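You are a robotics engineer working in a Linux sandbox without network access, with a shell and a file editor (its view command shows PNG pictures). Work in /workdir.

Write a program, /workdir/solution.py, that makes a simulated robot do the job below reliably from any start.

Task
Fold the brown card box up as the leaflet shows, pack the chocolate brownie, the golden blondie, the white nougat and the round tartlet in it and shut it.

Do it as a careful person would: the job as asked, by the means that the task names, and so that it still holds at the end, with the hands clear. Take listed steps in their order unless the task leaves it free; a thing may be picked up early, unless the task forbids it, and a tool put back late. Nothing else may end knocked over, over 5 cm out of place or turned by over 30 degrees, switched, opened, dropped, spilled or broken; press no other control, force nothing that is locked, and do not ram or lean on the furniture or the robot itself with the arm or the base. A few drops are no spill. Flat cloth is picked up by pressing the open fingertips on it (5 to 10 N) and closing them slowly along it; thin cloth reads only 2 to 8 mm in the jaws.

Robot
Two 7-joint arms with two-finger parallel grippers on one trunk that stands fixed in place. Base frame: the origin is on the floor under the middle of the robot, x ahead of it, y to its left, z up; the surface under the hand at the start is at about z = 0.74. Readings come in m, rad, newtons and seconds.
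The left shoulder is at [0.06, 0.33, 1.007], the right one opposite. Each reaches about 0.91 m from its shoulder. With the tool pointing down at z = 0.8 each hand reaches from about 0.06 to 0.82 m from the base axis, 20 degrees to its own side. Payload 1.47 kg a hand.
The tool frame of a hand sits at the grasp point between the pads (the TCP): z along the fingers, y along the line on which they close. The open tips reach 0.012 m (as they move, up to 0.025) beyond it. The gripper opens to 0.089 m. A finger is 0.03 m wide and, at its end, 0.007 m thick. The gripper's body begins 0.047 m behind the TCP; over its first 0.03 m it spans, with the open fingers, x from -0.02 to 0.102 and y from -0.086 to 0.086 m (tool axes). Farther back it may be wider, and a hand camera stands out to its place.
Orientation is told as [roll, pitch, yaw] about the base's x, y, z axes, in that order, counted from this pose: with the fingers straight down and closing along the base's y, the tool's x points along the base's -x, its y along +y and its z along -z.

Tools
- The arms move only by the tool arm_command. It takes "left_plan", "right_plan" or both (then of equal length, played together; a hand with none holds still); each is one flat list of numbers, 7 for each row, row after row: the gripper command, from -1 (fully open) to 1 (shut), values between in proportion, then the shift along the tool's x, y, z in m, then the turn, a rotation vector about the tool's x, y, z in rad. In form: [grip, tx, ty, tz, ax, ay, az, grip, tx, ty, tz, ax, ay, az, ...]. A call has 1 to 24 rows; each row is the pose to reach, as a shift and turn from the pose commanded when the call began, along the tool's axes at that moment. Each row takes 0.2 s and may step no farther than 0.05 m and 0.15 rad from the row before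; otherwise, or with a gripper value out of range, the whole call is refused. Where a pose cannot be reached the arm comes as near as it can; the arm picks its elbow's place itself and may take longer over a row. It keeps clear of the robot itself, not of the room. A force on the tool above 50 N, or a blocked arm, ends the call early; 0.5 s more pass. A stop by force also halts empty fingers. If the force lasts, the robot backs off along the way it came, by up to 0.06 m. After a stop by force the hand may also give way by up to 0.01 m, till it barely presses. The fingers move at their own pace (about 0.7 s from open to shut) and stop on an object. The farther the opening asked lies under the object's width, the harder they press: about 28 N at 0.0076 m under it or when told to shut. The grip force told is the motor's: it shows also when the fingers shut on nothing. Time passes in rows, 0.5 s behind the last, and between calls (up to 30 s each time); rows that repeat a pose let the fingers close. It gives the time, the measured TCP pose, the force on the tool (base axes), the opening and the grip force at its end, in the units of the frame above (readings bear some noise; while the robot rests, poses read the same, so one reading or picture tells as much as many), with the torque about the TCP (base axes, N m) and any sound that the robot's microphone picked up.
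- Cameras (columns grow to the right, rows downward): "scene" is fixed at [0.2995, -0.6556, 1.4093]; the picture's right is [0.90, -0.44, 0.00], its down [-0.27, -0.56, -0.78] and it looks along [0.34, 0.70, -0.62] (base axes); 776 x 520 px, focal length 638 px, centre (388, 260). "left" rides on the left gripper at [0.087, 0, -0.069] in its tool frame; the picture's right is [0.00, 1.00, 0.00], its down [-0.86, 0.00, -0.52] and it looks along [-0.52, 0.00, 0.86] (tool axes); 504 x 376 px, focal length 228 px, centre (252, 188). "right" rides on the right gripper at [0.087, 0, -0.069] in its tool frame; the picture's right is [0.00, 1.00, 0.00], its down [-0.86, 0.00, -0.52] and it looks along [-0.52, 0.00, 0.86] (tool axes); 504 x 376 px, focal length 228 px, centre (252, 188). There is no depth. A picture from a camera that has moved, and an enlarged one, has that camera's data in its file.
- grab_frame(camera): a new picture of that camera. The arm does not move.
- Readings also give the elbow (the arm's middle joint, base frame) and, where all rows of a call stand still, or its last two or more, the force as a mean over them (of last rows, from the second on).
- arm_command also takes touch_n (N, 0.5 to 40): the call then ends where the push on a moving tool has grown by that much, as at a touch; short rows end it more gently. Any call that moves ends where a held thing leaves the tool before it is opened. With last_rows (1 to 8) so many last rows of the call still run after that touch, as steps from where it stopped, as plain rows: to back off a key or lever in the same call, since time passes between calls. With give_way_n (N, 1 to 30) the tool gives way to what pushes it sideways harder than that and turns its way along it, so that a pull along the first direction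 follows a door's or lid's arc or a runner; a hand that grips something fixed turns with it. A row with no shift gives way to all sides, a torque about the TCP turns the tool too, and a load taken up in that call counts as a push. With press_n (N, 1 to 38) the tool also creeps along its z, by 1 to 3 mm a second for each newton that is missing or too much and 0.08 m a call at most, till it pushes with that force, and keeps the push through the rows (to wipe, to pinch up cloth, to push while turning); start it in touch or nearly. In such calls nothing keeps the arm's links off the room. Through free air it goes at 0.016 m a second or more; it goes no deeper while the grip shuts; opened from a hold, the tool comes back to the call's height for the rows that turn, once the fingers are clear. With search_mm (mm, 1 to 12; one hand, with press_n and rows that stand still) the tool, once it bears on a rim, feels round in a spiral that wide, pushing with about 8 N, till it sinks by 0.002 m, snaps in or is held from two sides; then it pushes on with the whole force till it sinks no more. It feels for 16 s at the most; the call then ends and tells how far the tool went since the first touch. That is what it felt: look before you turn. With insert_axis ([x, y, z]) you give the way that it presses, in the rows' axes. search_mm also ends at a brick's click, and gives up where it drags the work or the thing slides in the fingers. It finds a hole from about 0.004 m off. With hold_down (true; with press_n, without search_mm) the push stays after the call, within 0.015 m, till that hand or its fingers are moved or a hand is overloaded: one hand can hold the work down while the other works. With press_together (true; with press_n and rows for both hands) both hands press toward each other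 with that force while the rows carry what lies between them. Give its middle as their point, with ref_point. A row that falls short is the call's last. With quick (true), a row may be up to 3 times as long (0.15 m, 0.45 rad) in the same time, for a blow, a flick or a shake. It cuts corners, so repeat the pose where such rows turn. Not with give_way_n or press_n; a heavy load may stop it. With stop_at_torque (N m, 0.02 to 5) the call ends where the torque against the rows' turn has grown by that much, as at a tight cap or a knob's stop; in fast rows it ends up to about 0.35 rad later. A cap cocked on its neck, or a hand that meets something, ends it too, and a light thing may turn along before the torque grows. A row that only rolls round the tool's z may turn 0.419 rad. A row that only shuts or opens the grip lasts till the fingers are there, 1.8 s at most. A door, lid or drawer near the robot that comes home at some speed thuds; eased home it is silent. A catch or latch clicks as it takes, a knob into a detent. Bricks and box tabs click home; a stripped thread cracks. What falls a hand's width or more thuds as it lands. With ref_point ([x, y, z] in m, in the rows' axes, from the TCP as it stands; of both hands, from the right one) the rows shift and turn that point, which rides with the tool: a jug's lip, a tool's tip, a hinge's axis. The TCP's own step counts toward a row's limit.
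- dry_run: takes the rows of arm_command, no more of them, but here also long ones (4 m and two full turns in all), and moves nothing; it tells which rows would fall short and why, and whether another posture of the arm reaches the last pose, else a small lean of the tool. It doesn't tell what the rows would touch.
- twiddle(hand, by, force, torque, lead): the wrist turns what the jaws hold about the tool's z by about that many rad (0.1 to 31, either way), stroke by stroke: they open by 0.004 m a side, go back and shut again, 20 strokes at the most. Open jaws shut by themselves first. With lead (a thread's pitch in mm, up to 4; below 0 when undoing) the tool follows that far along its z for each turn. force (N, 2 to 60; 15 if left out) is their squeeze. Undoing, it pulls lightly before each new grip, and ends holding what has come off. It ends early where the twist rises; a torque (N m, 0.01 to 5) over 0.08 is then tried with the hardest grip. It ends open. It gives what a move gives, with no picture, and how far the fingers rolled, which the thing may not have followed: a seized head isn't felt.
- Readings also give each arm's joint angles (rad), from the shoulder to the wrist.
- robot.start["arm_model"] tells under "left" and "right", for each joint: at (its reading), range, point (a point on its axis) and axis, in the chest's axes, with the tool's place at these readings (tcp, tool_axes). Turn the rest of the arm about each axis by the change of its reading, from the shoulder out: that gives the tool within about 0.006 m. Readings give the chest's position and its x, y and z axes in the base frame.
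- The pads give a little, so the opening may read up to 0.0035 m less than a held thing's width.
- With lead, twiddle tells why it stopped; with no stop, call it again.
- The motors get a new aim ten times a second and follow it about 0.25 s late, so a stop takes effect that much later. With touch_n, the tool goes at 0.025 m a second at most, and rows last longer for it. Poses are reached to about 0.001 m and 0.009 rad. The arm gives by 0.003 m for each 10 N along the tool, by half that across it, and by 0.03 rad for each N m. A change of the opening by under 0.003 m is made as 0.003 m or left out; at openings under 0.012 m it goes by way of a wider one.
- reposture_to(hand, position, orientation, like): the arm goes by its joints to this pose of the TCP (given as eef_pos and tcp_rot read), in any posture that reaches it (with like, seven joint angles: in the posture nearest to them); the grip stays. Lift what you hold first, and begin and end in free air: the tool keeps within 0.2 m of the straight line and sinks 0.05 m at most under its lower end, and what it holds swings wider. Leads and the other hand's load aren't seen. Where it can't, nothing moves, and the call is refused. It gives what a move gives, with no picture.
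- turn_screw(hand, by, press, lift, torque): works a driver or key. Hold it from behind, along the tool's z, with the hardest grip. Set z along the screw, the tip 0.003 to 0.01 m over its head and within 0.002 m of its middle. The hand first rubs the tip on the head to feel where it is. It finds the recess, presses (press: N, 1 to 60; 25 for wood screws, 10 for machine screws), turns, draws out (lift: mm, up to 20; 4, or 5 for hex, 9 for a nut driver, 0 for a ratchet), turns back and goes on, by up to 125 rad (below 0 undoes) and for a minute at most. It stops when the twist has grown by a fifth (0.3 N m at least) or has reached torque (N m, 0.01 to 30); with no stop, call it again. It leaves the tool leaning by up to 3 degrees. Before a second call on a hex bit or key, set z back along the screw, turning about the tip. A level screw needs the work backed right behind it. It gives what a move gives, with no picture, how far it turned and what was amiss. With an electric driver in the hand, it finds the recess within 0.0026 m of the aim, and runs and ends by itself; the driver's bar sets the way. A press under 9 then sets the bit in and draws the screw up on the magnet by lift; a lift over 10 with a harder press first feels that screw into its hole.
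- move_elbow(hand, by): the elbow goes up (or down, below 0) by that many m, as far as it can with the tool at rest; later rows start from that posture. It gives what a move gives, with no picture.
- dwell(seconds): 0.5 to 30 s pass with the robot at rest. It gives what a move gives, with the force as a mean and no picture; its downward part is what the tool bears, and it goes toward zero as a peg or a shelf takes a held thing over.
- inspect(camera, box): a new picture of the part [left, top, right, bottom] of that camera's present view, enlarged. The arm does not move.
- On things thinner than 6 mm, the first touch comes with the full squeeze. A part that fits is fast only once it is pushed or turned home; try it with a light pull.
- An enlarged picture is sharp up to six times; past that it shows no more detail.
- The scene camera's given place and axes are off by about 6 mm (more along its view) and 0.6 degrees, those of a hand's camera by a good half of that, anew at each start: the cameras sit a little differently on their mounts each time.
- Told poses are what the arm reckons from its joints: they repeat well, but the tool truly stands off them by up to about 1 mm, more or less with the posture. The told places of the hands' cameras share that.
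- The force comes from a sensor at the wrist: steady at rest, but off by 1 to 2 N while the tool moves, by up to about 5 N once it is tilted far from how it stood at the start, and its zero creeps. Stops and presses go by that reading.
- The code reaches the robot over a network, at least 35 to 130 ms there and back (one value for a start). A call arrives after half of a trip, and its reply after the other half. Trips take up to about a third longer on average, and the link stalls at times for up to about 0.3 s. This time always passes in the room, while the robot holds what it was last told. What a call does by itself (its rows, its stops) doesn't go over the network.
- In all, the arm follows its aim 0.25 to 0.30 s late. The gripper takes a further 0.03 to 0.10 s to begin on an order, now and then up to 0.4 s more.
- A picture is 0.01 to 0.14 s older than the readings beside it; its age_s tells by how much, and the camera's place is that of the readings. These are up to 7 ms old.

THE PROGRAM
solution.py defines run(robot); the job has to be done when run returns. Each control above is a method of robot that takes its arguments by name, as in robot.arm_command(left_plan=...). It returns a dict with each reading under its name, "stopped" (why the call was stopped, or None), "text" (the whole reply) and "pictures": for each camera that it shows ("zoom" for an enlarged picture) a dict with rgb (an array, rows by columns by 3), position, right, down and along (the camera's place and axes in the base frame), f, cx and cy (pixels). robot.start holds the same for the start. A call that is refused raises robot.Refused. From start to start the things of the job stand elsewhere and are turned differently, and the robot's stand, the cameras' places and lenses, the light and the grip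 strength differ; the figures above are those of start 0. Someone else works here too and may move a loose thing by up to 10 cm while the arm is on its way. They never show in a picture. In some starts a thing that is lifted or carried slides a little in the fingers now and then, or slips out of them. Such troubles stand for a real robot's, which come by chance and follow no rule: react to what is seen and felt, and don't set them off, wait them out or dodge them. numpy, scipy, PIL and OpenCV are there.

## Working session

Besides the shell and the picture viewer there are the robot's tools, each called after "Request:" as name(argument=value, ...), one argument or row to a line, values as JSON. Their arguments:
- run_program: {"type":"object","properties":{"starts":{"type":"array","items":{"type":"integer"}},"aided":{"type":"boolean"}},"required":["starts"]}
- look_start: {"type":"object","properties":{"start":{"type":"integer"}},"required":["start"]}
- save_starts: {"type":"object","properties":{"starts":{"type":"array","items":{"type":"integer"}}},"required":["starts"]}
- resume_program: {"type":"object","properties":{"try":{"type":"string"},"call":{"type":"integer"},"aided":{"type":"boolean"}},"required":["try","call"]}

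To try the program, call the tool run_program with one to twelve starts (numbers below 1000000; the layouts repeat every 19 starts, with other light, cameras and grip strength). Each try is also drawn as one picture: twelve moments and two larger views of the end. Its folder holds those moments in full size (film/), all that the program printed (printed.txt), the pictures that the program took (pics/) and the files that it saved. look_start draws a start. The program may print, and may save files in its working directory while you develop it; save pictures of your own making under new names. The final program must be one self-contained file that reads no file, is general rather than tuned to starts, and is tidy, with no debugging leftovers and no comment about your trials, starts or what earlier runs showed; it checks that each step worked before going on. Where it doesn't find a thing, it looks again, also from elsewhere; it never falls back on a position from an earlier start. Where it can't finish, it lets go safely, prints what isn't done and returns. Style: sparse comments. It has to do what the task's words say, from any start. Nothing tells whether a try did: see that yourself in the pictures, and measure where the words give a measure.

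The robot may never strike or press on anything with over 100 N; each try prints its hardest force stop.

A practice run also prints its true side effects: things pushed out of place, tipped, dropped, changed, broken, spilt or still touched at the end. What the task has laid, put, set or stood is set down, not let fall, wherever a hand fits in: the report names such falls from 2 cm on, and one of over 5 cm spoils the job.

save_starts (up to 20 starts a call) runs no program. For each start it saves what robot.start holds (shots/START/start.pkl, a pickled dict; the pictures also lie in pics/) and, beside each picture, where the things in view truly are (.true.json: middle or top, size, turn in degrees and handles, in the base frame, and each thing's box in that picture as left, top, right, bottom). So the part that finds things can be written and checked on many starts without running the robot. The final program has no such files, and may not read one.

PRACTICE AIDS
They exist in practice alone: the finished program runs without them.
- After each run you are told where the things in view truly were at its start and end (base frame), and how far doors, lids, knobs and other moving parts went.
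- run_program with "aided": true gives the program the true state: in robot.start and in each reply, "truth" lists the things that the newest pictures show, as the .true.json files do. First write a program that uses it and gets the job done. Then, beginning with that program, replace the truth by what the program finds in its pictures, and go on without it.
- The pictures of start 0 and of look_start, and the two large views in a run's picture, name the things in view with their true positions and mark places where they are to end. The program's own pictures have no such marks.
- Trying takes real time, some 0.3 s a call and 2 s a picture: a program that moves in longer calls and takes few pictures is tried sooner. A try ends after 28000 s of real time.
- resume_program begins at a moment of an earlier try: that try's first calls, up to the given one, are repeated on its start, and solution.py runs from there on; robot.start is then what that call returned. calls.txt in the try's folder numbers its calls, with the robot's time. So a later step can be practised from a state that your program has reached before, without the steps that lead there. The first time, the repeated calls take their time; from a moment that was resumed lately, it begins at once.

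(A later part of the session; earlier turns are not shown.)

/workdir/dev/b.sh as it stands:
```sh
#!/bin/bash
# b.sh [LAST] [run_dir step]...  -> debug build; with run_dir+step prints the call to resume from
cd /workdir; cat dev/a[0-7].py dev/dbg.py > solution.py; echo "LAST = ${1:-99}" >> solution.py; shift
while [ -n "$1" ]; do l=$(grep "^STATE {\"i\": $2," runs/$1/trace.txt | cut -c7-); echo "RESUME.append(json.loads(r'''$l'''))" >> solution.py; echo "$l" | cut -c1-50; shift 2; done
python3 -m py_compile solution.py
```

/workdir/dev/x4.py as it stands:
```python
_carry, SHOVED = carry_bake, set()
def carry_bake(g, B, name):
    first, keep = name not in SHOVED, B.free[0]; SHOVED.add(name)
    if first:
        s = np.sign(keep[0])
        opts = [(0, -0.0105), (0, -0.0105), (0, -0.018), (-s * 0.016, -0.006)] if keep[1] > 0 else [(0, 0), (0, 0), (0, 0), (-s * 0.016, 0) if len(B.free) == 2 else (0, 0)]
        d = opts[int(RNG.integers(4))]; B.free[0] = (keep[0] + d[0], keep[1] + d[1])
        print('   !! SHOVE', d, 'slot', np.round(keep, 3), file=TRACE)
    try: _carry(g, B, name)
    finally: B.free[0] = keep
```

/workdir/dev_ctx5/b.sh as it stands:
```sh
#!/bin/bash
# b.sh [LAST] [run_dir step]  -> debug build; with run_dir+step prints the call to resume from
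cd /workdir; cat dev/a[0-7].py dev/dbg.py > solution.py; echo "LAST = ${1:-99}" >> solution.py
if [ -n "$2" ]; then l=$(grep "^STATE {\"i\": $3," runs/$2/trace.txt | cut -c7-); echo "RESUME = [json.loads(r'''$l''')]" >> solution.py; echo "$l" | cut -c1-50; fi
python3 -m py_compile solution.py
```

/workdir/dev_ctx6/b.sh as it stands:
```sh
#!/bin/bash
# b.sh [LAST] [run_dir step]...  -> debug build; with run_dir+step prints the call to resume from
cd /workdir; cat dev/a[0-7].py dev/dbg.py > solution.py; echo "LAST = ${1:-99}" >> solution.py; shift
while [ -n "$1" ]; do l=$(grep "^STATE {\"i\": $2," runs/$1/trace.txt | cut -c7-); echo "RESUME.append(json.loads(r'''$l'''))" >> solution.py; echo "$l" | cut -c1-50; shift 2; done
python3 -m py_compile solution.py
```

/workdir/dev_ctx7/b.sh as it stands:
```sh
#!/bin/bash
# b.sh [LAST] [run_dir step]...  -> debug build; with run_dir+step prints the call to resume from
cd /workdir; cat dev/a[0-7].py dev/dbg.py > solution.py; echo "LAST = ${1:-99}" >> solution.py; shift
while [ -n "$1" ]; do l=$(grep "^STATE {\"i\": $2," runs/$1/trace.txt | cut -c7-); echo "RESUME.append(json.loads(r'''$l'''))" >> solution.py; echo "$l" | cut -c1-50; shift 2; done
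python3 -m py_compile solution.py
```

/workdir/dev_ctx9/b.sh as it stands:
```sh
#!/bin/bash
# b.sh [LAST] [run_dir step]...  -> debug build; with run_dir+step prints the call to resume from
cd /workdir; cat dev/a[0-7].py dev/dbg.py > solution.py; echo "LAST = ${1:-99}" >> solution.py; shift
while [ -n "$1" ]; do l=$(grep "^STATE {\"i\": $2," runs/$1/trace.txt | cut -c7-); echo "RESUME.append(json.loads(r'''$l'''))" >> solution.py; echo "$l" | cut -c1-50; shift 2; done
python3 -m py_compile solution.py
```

```bash
cd /workdir; cat dev/a5.py dev/a7.py; cat dev/dbg.py; cat dev/sum.sh; cat dev/sheet2.py
```

```text
# Side walls and ears

HAND_OF = {-1: 'left', 1: 'right'}
UNSURE = 45


def hold(g, B, h, spot, R, force):
    g.move(h, B.pose((*spot, 0.010), R, 0), step=0.025)
    zero = g.force(h)
    g.move(h, B.pose((*spot, 0.002), R, 0), step=0.004)
    g.bear(h, B.R @ force, zero)


def let_go(g, h, height=0.1):
    p = g.pose(h)[0]
    g.move(h, (p + Z * 0.002, None, None), (vec(p[0], p[1], TABLE + height), None, None), step=0.015)


def crease_in(g):
    """Card keeps more of a fold that is held for a while."""
    g.wait(6)


def holding(side):
    return (-side * 0.035, 0.0), lean_to(-side * X, 20) @ upright(90 + 90 * side)


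class Crease:
    """A crease on the table and the hand that works on the panel beyond it."""

    def __init__(self, g, B, h, point, out, length, camera):
        self.g, self.B, self.h, self.point, self.out, self.length, self.camera = g, B, h, point, out, length, camera

    def pad(self, u, z, tilt, w=0.04):
        return self.B.pose(self.point + self.out * u + Z * z, lean_to(self.out, tilt) @ upright(self.camera), w, self.out)

    def face(self, a, r, tilt):
        return self.pad(r * cos(a) + CARD / 2 * sin(a), r * sin(a) + CARD / 2 * (1 - cos(a)), tilt)

    def ready(self, z):
        return self.pad(self.length + 0.008, z, 5, 0.07)

    def lift(self, top, push=18, spring=4.4):
        """Press a pad against the flat panel's edge and carry the edge up by friction."""
        g, h, L, out = self.g, self.h, self.length, self.B.R @ self.out
        for _ in range(3):
            g.move(h, self.ready(0.007), step=0.025)
            zero = g.force(h)
            g.move(h, self.ready(-0.001), step=0.004)
            g.bear(h, -3 * Z, zero, 1.5)
            g.shift(h, -0.012 * out, step=0.004)
            first = -push * out - 3 * Z
            g.bear(h, first, zero, 1.5)
            (p, R, w), way = g.cmd[h], []
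            for a in (0.5, 1, 2, *range(4, top + 1, 3)):
                force = -push * (cos(a) * out + sin(a) * Z) + spring * min(1, a / 12) * (cos(a) * Z - sin(a) * out)
                way.append((p + L * ((cos(a) - 1) * out + sin(a) * Z) + g.give(h, force - first), R, w))
            g.move(h, *way, step=0.02)
            carried = norm(g.force(h) - zero) > 6
            g.move(h, self.ready(L * sin(top)), step=0.01)
            if carried:
                break


def raise_side(g, B, side):
    h, other, (spot, R) = HAND_OF[side], HAND_OF[-side], holding(side)
    c = Crease(g, B, h, vec(side * HALF_X, 0, 0), side * X, WALL, 90)
    approach(g, B, lambda: {other: B.pose((*spot, 0.09), R, 0), h: c.ready(0.08)})
    hold(g, B, other, spot, R, (side * 6, 0, -32))
    if B.folds.get(('side', side), 0) < 14:
        c.lift(44)
    g.move(h, c.pad(WALL + 0.012, 0.005, 25))
    g.move(h, c.pad(0.03, 0.010, 25), c.face(60, 0.028, 25), step=0.006)
    g.move(h, *[c.face(a, 0.03, 20) for a in np.linspace(70, 152, 8)], step=0.008)
    crease_in(g)
    g.move(h, *[c.face(a, 0.03, 20) for a in (110, 90, 70, 50)], c.pad(0.035, 0.075, 20, 0.05))
    let_go(g, other)
    B.folds['side', side] = UNSURE
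    return gauge(view_box(g, B), B, ('side', side), range(14, 100, 2)) > 70


def fold_ear(g, B, side, end):
    """Push the ear in with the back of a finger, then wipe it round onto its wall."""
    h, tight, clear = HAND_OF[side], 0.03 if end < 0 else 0.019, 0.068 if end < 0 else 0.058
    up, inward = vec(side * cos(85), 0, sin(85)), vec(-side * sin(85), 0, cos(85))
    R = lean_to(-Y, 15 if end > 0 else 0) @ upright(90)
    hinge = vec(side * HALF_X, end * (EAR_Y + 0.002), CARD / 2)

    def outer(n, t, z=0.009):
        return B.pose(hinge + (-side * n, end * t, z), lean_to(side * X, 10) @ R, 0.04, side * X)

    def inner(n, t, w, height=0.026):
        return B.pose(hinge + end * t * Y + up * height + inward * n, lean_to(side * X, 5) @ R, w, inward)

    g.move(h, outer(-0.022, 0.042, 0.085), outer(-0.022, 0.042), step=0.02)
    g.move(h, outer(0.015, 0.038), outer(0.036, 0.021), STAY, STAY, step=0.008)
    g.move(h, outer(0.015, clear, 0.015), inner(0.022, clear, 0.05), step=0.015)
    g.move(h, inner(0.026, 0.005, 0.05), inner(0.026, -0.032, 0.04), inner(tight - CARD / 2, -0.032, tight), STAY, step=0.008)
    crease_in(g)
    g.move(h, inner(0.03, -0.03, 0.032), inner(0.03, 0.02, 0.032), inner(0.022, 0.04, 0.04), inner(0.015, 0.04, 0.04, 0.085), step=0.012)


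def fold_ears(g, B, side):
    h, other, (spot, R) = HAND_OF[side], HAND_OF[-side], holding(side)
    approach(g, B, lambda: {other: B.pose((*spot, 0.09), R, 0), h: B.pose((side * 0.1, 0, 0.1), upright(90), 0.06)})
    hold(g, B, other, spot, R, (0, 0, -15))
    for end in (-1, 1):
        if B.folds.get(('ear', side, end), 0) < 74:
            fold_ear(g, B, side, end)
    let_go(g, other)
    views = view_box(g, B)
    gauge(views, B, ('side', side), range(50, 100, 2))
    return min([gauge(views, B, ('ear', side, end), range(40, 116, 3)) for end in (-1, 1)]) >= 74


# The front wall, rolled over the ears until its tabs click into the slots

def raise_front(g, B):
    h, spot, R = 'left', (0.005, 0.045), lean_to(X + Y / 2, 22) @ upright(0)
    edge = Crease(g, B, h, vec(0, -HALF_Y - 0.048, 0), -Y, 0.0485, 180)
    for _ in range(3):
        g.travel(left=edge.ready(0.1))
        approach(g, B, lambda: dict(left=edge.ready(0.1), right=B.pose((*spot, 0.09), R, 0)))
        overhang = B.edge + 0.2 - B.o[0]
        if overhang < 0.012:
            break
        hold(g, B, 'right', spot, R, (0, 0, -8))
        g.shift('right', X * overhang + g.give('right', 3 * X), step=0.012)
        let_go(g, 'right')
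        B.put(B.o + X * overhang, B.yaw)
        view_box(g, B)
    hold(g, B, 'right', spot, R, (0, -6, -32))
    edge.lift(55)
    c = Crease(g, B, h, vec(-0.035, -HALF_Y, 0), -Y, 0.0965, 180)
    g.move(h, c.pad(0.11, 0.005, 25))
    zero = g.force(h)
    g.move(h, c.pad(0.080, 0.009, 25), step=0.006)
    g.move(h, *[c.pad(0.076 * cos(a), 0.076 * sin(a), 25, 0.03) for a in range(15, 105, 8)], step=0.012)
    g.move(h, *[c.pad(-0.003 + 0.031 * cos(a), 0.053 + 0.031 * sin(a), 25, 0.025) for a in (135, 150, 165, 180)], step=0.006)
    return norm(g.force(h) - zero) > 2.5


def bear_down(g, h, force, zero):
    with suppress(Failed):
        for _ in range(18):
            missing = force - norm(g.force(h) - zero)
            if missing < 1.5:
                break
            g.shift(h, min(1, missing / 8) * (g.give(h, -4 * Z) * (1, 1, 0) - 0.003 * Z), step=0.002)
    crease_in(g)


def roll_front(g, B):
    h, clicks = 'left', g.clicks

    def locked():
        return g.clicks >= clicks + 2

    def finger(y, z, tilt, w):
        return B.pose((-0.035, y - HALF_Y, z), lean_to(-Y, tilt) @ lean_to(-X, 8) @ upright(180), w, Y)

    g.move(h, finger(0.037, 0.056, 15, 0.003), STAY, STAY, finger(0.036, 0.055, -8, 0.003))
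    g.move(h, *[finger(0.036, 0.0545, -10, w) for w in np.linspace(0.01, 0.064, 14)], STAY)
    g.move(h, finger(0.035, 0.052, 25, 0.064), finger(0.034, 0.050, 30, 0.041), step=0.003)
    let_go(g, 'right')
    for y, z in ((0.033, 0.043), (0.031, 0.036), (0.028, 0.029), (0.022, 0.023), (0.014, 0.018), (0.007, 0.014), (0, 0.01)):
        across = vec(y + 0.002, max(0, z - 0.026))
        g.move(h, finger(y, z, heading(across), norm(across)), STAY, step=0.006)
    on_rim = lambda z: B.pose((0.045, 0.004 - HALF_Y, z), lean_to(X, 15) @ upright(0), 0)
    g.travel(right=on_rim(0.09))
    g.move('right', on_rim(0.056))
    zero = g.force('right')
    for force in (40, 45, 45):
        if not locked():
            bear_down(g, 'right', force, zero)
    g.move(h, (None, None, 0.02), STAY, STAY)
    for _ in range(2):
        bear_down(g, 'right', 45, zero)
    let_go(g, 'right', 0.12)
    g.move(h, (None, None, 0.035), STAY, STAY)
    g.shift(h, Z * 0.1)
    B.folds.update({'front': 90, 'rim': 87, 'inner': 93, ('side', -1): 89, ('side', 1): 89, ('ear', -1, -1): 90, ('ear', 1, -1): 90})
    return locked()


def lay_out(g, B):
    survey(g, B)
    bring(g, B)
    calibrate(g, B)
    return True


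def finish(g, B):
    g.settle(**PARKED)
    return True


STEPS = [('laying the blank out', 3, lay_out),
         ('raising the right wall', 3, raise_side, 1),
         ('raising the left wall', 3, raise_side, -1),
         ('folding the left ears in', 3, fold_ears, -1),
         ('folding the right ears in', 3, fold_ears, 1),
         ('raising the front wall', 3, raise_front),
         ('locking the front wall', 1, roll_front),
         ('bending the lid up', 3, bend_flaps),
         *[(f'packing the {name}', 8, pack_bake, name) for name in BAKES],
         ('shutting the lid', 3, shut_lid),
         ('pushing the box in from the edge', 2, push_in),
         ('taking the hands away', 1, finish)]


def attempt(g, B, tries, step, *args):
    """Gives None once a step has worked, else why it has not; after a miss the hands let go and rise."""
    for _ in range(tries):
        try:
            if step(g, B, *args):
                return None
            why = 'the check afterwards fails'
        except (Failed, g.robot.Refused) as error:
            why = str(error)
        g.withdraw()
    return why


def run(robot):
    g, B = Rig(robot), Box()
    for i, (title, *step) in enumerate(STEPS):
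        why = attempt(g, B, *step)
        if why:
            print(f'Gave up {title}: {why}. Not done:', ', '.join(later[0] for later in STEPS[i:-1]) or 'nothing else')
            return
    print('The box is folded, packed and shut.')


import pickle, inspect, json
np.set_printoptions(precision=4, suppress=True, linewidth=200)
SEEN, ANG, SHOTS, DBG = {}, {}, [], dict(n=0, step=0, B=None)
try: TRACE = open('trace.txt', 'w', buffering=1)
except OSError: TRACE = open('/dev/null', 'w')
NAMES = {'front': 'front wall', 'rim': 'wall top', 'inner': 'inner wall', 'back': 'back wall', 'lid': 'lid', 'tuck': 'lid flap'}
for s_, n_ in ((-1, 'left'), (1, 'right')):
    NAMES.update({('side', s_): n_ + ' side', ('wing', s_): n_ + ' lid wing', ('ear', s_, -1): n_ + ' front ear', ('ear', s_, 1): n_ + ' back ear'})
def truth(r):
    T = {t['name'].replace('brown card box ', ''): t for t in r.get('truth', [])}
    SEEN.update(T); return T
def true_frame(T):
    b = T.get('brown card box')
    if not b: return None
    pts = [((0, 0), b['centre'][:2])] + [(p, T[k]['pivot'][:2]) for k, p in (('front wall', (0, -HALF_Y)), ('back wall', (0, HALF_Y)), ('left side', (-HALF_X, 0)), ('right side', (HALF_X, 0))) if k in T and 'pivot' in T[k]]
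    f = lambda x: np.r_[np.concatenate([Frame((*x[:2], 0), x[2]).at((*p, 0))[:2] - q for p, q in pts]), (x[2] - b['yaw']) * 0.001]
    x = least_squares(f, [*b['centre'][:2], b['yaw']]).x
    return Frame((*x[:2], TABLE), wrap(x[2], -100))
def where():
    st = [f for f in inspect.stack(0) if f.function not in ('where', 'note', 'call', 'go', 'move', 'shift', 'travel', 'look', 'wait', '<lambda>', '<genexpr>', '<listcomp>', 'run', 'look_kept', 'picture', 'locate', 'settle', 'reposture', 'rise') and f.filename.endswith('solution.py')]
    return '<'.join(f'{f.function}:{f.lineno}' for f in st[:2])
def changes(T, every=False):
    out = []
    for k, v in sorted(T.items()):
        if 'now' in v and abs(v['now'] - (0 if every else ANG.get(k, 0))) > 1.5:
            out.append(f"{''.join(w[0] for w in k.split()) if ' ' in k else k}={v['now']:.0f}")
            if not every: ANG[k] = v['now']
        elif not every and (k in BAKES or k == 'brown card box') and 'centre' in v:
            now = np.r_[v['centre'], v['yaw'] * 0.001, v['tilt'] * 0.001]
            if k in ANG and np.abs(now - ANG[k]).max() > 0.0015: out.append(f"{k.split()[-1]}{v['centre']}{v['yaw']:.0f}/{v['tilt']}".replace(' ', ''))
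            if k not in ANG or np.abs(now - ANG[k]).max() > 0.0015: ANG[k] = now
    return ' '.join(out)
class Spy:
    def __init__(s, robot): s.r = robot; s.start = robot.start; s.Refused = robot.Refused; truth(robot.start)
    def __getattr__(s, name):
        def call(**k):
            r = getattr(s.r, name)(**k); DBG['n'] += 1; T = truth(r); DBG['reply'] = r
            if name not in ('grab_frame', 'inspect'):
                R = DBG['B'].R if DBG['B'] else np.eye(3); t = f"{DBG['n']} {where()} {changes(T)}"
                for h in HANDS:
                    F = np.array(r[h + '_ft_force']) @ R; q = np.array(r[h + '_joint angles'])
                    if np.abs(F).max() > 1.5 or r[h + '_grip_force'] > 0.7: t += f" |{h[0]}{np.round(F).astype(int).tolist()} w{r[h + '_grip_width']*1000:.1f} g{r[h + '_grip_force']:.1f}".replace(', ', ',')
                    if min((q - (-3.05, -2.02, -3.05, -0.05, -3.05, -1.66, -3.05)).min(), ((3.05, 2.06, 3.05, 3.16, 3.05, 3.1, 3.05) - q).min()) < 0.06: t += f" LIM{h[0]}{np.round(q, 1).tolist()}".replace(', ', ',')
                odd = [l[:150] for l in r['text'].split(chr(10)) if any(w in l for w in ('short', 'reach', 'heard'))] + [(r['stopped'] or '')[:90]] * bool(r['stopped'])
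                print(t, *(['!!'] + odd) * bool(odd), file=TRACE)
            return r
        return call
_init = Rig.__init__
Rig.__init__ = lambda g, robot: _init(g, Spy(robot))
def look_kept(g, h, box):
    r = g.robot.inspect(camera=h, box=box) if box else g.robot.grab_frame(camera=h); B = DBG['B']; pic = r['pictures']['zoom' if box else h]
    SHOTS.append(dict(tag=f"{DBG['step']} {where()}", hand=h, zoom=bool(box), pic={k: (np.array(v) if k == 'rgb' else v) for k, v in pic.items()}, truth=r.get('truth', []), w=g.width(h), mount=g.mount[h],
                      B=(B.o, B.yaw, dict(B.folds)), seen=dict(SEEN), hands={k: (*g.pose(k), g.width(k)) for k in HANDS}, n=DBG['n']))
    return pic
Rig.picture = look_kept
def now_true(n):
    T = {t['name'].replace('brown card box ', ''): t for s in SHOTS[-n:] for t in s['truth']}
    return T, true_frame(T)
_locate = locate
def locate(views, B):
    F, fit = _locate(views, B); T, G = now_true(len(views))
    if G:
        print('   locate', where(), 'off %.1f' % (apart(F, B) * 1000), 'err', np.round(G.local(F.o)[:2] * 1000, 1), round(F.yaw - G.yaw, 1), 'f%.2f' % fit, file=TRACE)
        if apart(F, G) > 0.005 or fit < 0.4: print('   WRONG locate', round(apart(F, G) * 1000), round(fit, 2), file=TRACE)
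    return F, fit
_gauge = gauge
def gauge(views, B, name, *a):
    angle = _gauge(views, B, name, *a); true = SEEN[NAMES[name]]['now']
    print('   gauge', NAMES[name], angle, 'true %.0f' % true, file=TRACE)
    if abs(angle - true) > (4 if name == 'lid' else 6): print('   WRONG gauge', NAMES[name], angle, round(true), file=TRACE)
    return angle
_landed = landed
def landed(*a):
    at = _landed(*a); name = list(BAKES)[DBG['step'] - 8]; true = DBG['B'].local(SEEN[name]['centre'])
    print('   landed', at if at is None else np.round(at * 1000), 'true', np.round(true * 1000), file=TRACE)
    if CHEAT and (at is None) != (np.abs(true[:2]).max() > 0.07): print('   CHEAT landed', file=TRACE); return true if at is None else None
    return at
_unmoved = unmoved
def unmoved(a, b, F):
    ok = _unmoved(a, b, F); name = list(BAKES)[DBG['step'] - 8]; off = norm((np.array(SEEN[name]['centre']) - F.o)[:2])
    print('   bottom', ok, 'true %.1f' % (off * 1000), file=TRACE)
    if ok != (off < 0.007): print('   WRONG bottom', ok, round(off * 1000), file=TRACE)
    return ok
def verdict(ok):
    if not ok: print('FAIL check', file=TRACE)
    return ok
CHEAT = False
def mark(g, B, i, title):
    DBG.update(step=i, B=B); b = SEEN.get('brown card box', {})
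    print(f"== {i} {title} call {DBG['n']} t={g.last['clock']:.0f}", changes(SEEN, True), b.get('centre'), b.get('yaw'), file=TRACE)
    print('JOINTS', *[np.round(g.last[h + '_joint angles'], 1).tolist() for h in HANDS], file=TRACE)
    state = dict(i=i, n=DBG['n'], clock=g.last['clock'], B=[*B.o, B.yaw], folds=repr(B.folds), room=[B.edge, B.far, B.side], mount={h: list(m) for h, m in g.mount.items()}, w={h: g.cmd[h][2] for h in HANDS}, bakes={n: [*F.o, F.yaw] for n, F in B.bakes.items()})
    print('STATE', json.dumps(state, default=float), file=TRACE)
    pickle.dump(SHOTS, open('shots.pkl', 'wb'))
    if i == 99: print('t=%.0f' % g.last['clock'], changes(SEEN, True), *[np.round(B.local(SEEN[n]['centre']) * 1000).astype(int).tolist() for n in BAKES if n in SEEN])
def begin(g, B):
    DBG['B'] = B
    if not RESUME: return 0
    S = min(RESUME, key=lambda S: np.abs(np.array(S['key']) - np.r_[g.pose('left')[0], g.pose('right')[0]]).sum() if 'key' in S else abs(S['clock'] - g.last['clock']))
    B.put(S['B'][:3], S['B'][3]); B.folds = eval(S['folds']); B.edge, B.far, B.side = S['room']; g.mount = {h: np.array(m) for h, m in S['mount'].items()}; DBG['n'] = S['n']
    for h in HANDS: g.cmd[h][2] = S['w'][h]
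    B.bakes = {n: Frame(v[:3], v[3]) for n, v in S['bakes'].items()}
    if S['i'] == 6:
        g.cmd['left'] = list(Crease(g, B, 'left', vec(-0.035, -HALF_Y, 0), -Y, 0.0965, 180).pad(-0.034, 0.053, 25, 0.025))
        B.o = B.at(OFFSET)
    B.free = list(PLACES[max(0, S['i'] - 8):])
    if 8 <= S['i'] <= 11: B.floor = floor_view(g.look('left'), B)
    return S['i']
def run(robot):
    g, B = Rig(robot), Box(); global RNG
    RNG = np.random.default_rng(int(np.array(robot.start['pictures']['left']['rgb']).sum()) if 'left' in robot.start.get('pictures', {}) else 0)
    def logged(step):
        def f(*a):
            try: return verdict(step(*a))
            except Exception as e: print('FAIL', e, file=TRACE); raise
        return f
    for i, (title, tries, step, *args) in list(enumerate(STEPS))[begin(g, B):]:
        mark(g, B, i, title)
        if i > LAST: break
        why = attempt(g, B, tries, logged(step), *args)
        if why: print('Gave up', title, why); break
    mark(g, B, 99, 'end')
_go, DROPPED, DROP, RNG = Rig.go, set(), 0, np.random.default_rng(0)
def go(g, ways, step=0.04, holding=None, **o):
    if holding and step == 0.04 and DBG['step'] not in DROPPED and (DROPPED.add(DBG['step']) or RNG.random() < DROP):
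        rows = g.rows(holding, ways[holding], 0.02); k = int(RNG.integers(0, len(rows) - 1))
        _go(g, {holding: rows[:k + 1]}); _go(g, {holding: [(None, None, 0.062)]})
        print('   !! DROP at', np.round(DBG['B'].local(g.pose(holding)[0]) * 1000), file=TRACE)
    return _go(g, ways, step, holding, **o)
Rig.go = go
RESUME, LAST, OFFSET = [], 99, (0, 0, 0)
#!/bin/bash
# sum.sh run -> one compact block per start
for d in /workdir/runs/$1_start*; do echo "## ${d##*_} $(grep '^== 99' $d/trace.txt | cut -d' ' -f4- | cut -c1-150)"; 
awk '/^==/{s=$2} /FAIL|WRONG|!!/ && !/heard: click, click$/ && !/stopped in row [0-9]* .left hand.: the force on the tool changed/ {print s": "$0}' $d/trace.txt | sed -E 's/(left|right) hand out of reach, approached as far as the arm can/OOR-\1/; s/ +/ /g; s/\|[lr]\[[^|!]*//g; s/(brownie|blondie|tartlet|nougat|box)\[[^ ]* //g' | cut -c1-150 | uniq | head -${2:-8}; done
import glob,os
from PIL import Image, ImageDraw
dirs=sorted(glob.glob('runs/079_start*')+glob.glob('runs/080_start*'))
W,H=252,188
A=Image.new('RGB',(W*6,H*4));E=A.copy()
for i,d in enumerate(dirs):
    pics=sorted(glob.glob(d+'/pics/*.png'),key=lambda p:int(os.path.basename(p).split('_')[0]))
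    names=[os.path.basename(p).split('_')[1][:-4] for p in pics]
    ks=[k for k in range(1,len(pics)) if names[k]=='zoom' and names[k-1]=='left']
    im=Image.open(pics[ks[-1]]).convert('RGB').resize((W,H));ImageDraw.Draw(im).text((4,4),d[-3:]+f' n={len(ks)}',fill='yellow')
    A.paste(im,(i%6*W,i//6*H))
    kz=[k for k in range(len(pics)) if names[k]=='zoom']
    im=Image.open(pics[kz[-2]]).convert('RGB').resize((W,H));ImageDraw.Draw(im).text((4,4),d[-3:],fill='yellow')
    E.paste(im,(i%6*W,i//6*H))
    print(d[-3:],'left-only box views',len(ks),'lefts between:',[sum(n=='left' for n in names[a:b]) for a,b in zip(ks,ks[1:])],'two-hand views',sum(names[k]=='zoom' and names[k-1]=='right' for k in range(1,len(pics))))
A.save('view/packed.png');E.save('view/ends.png')
```

```bash
cd /workdir; dev/b.sh && cat dev/x4.py >> solution.py && python3 -m py_compile solution.py && echo ok; sed -n 40,56p runs/082_start153/trace.txt | cut -c1-260; grep -n "" runs/082_start153/calls.txt | sed -n 40,52p | cut -c1-250
```

```text
ok
41 bear:267<drag:793  |l[1,0,8] w0.0 g22.1 |r[3,0,8] w0.0 g22.5
42 bear:267<drag:793  |l[1,-1,8] w0.0 g21.6 |r[0,0,6] w0.0 g21.8
43 bear:267<drag:793  |l[1,0,8] w0.0 g22.3 |r[1,-2,9] w0.0 g22.3
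44 bear:267<drag:793  |l[1,-1,8] w0.0 g21.5 |r[0,1,7] w0.0 g22.2
45 drag:806<bring:817 box[0.583,-0.175,0.741]-170/0 |l[-4,-2,8] w0.0 g22.3 |r[2,-2,8] w0.0 g22.0
46 drag:806<bring:817 box[0.577,-0.171,0.741]-165/0 |l[-3,-2,7] w0.0 g21.6 |r[3,-2,10] w0.0 g22.4
47 drag:806<bring:817 box[0.572,-0.171,0.742]-160/0 |l[-2,-2,9] w0.0 g20.7 |r[2,-2,8] w0.0 g22.0
48 drag:806<bring:817 box[0.575,-0.171,0.742]-159/0 |l[1,0,1] w0.0 g20.4 |r[0,0,1] w0.0 g21.6 !! stopped in row 2 (left hand): the force on the tool passed its limit at 50 N (the readings
FAIL a hand has run into something
49 back_off:243<withdraw:247 box[0.577,-0.171,0.742]-159/0 |r[0,0,0] w0.0 g22.5
50 back_off:243<withdraw:247 box[0.577,-0.173,0.742]-159/0
51 withdraw:248<attempt:1388 
52 survey:665<lay_out:1354 
53 survey:665<lay_out:1354 
54 overview:637<survey:666 
55 overview:637<survey:666 
56 overview:637<survey:666 
40:40 55.1 s arm_command
41:41 55.9 s arm_command
42:42 56.8 s arm_command
43:43 57.6 s arm_command
44:44 58.4 s arm_command
45:45 59.5 s arm_command
46:46 60.5 s arm_command
47:47 61.6 s arm_command
48:48 62.7 s arm_command
49:49 65.0 s arm_command
50:50 67.2 s arm_command
51:51 69.0 s arm_command
52:52 70.4 s reposture_to
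```

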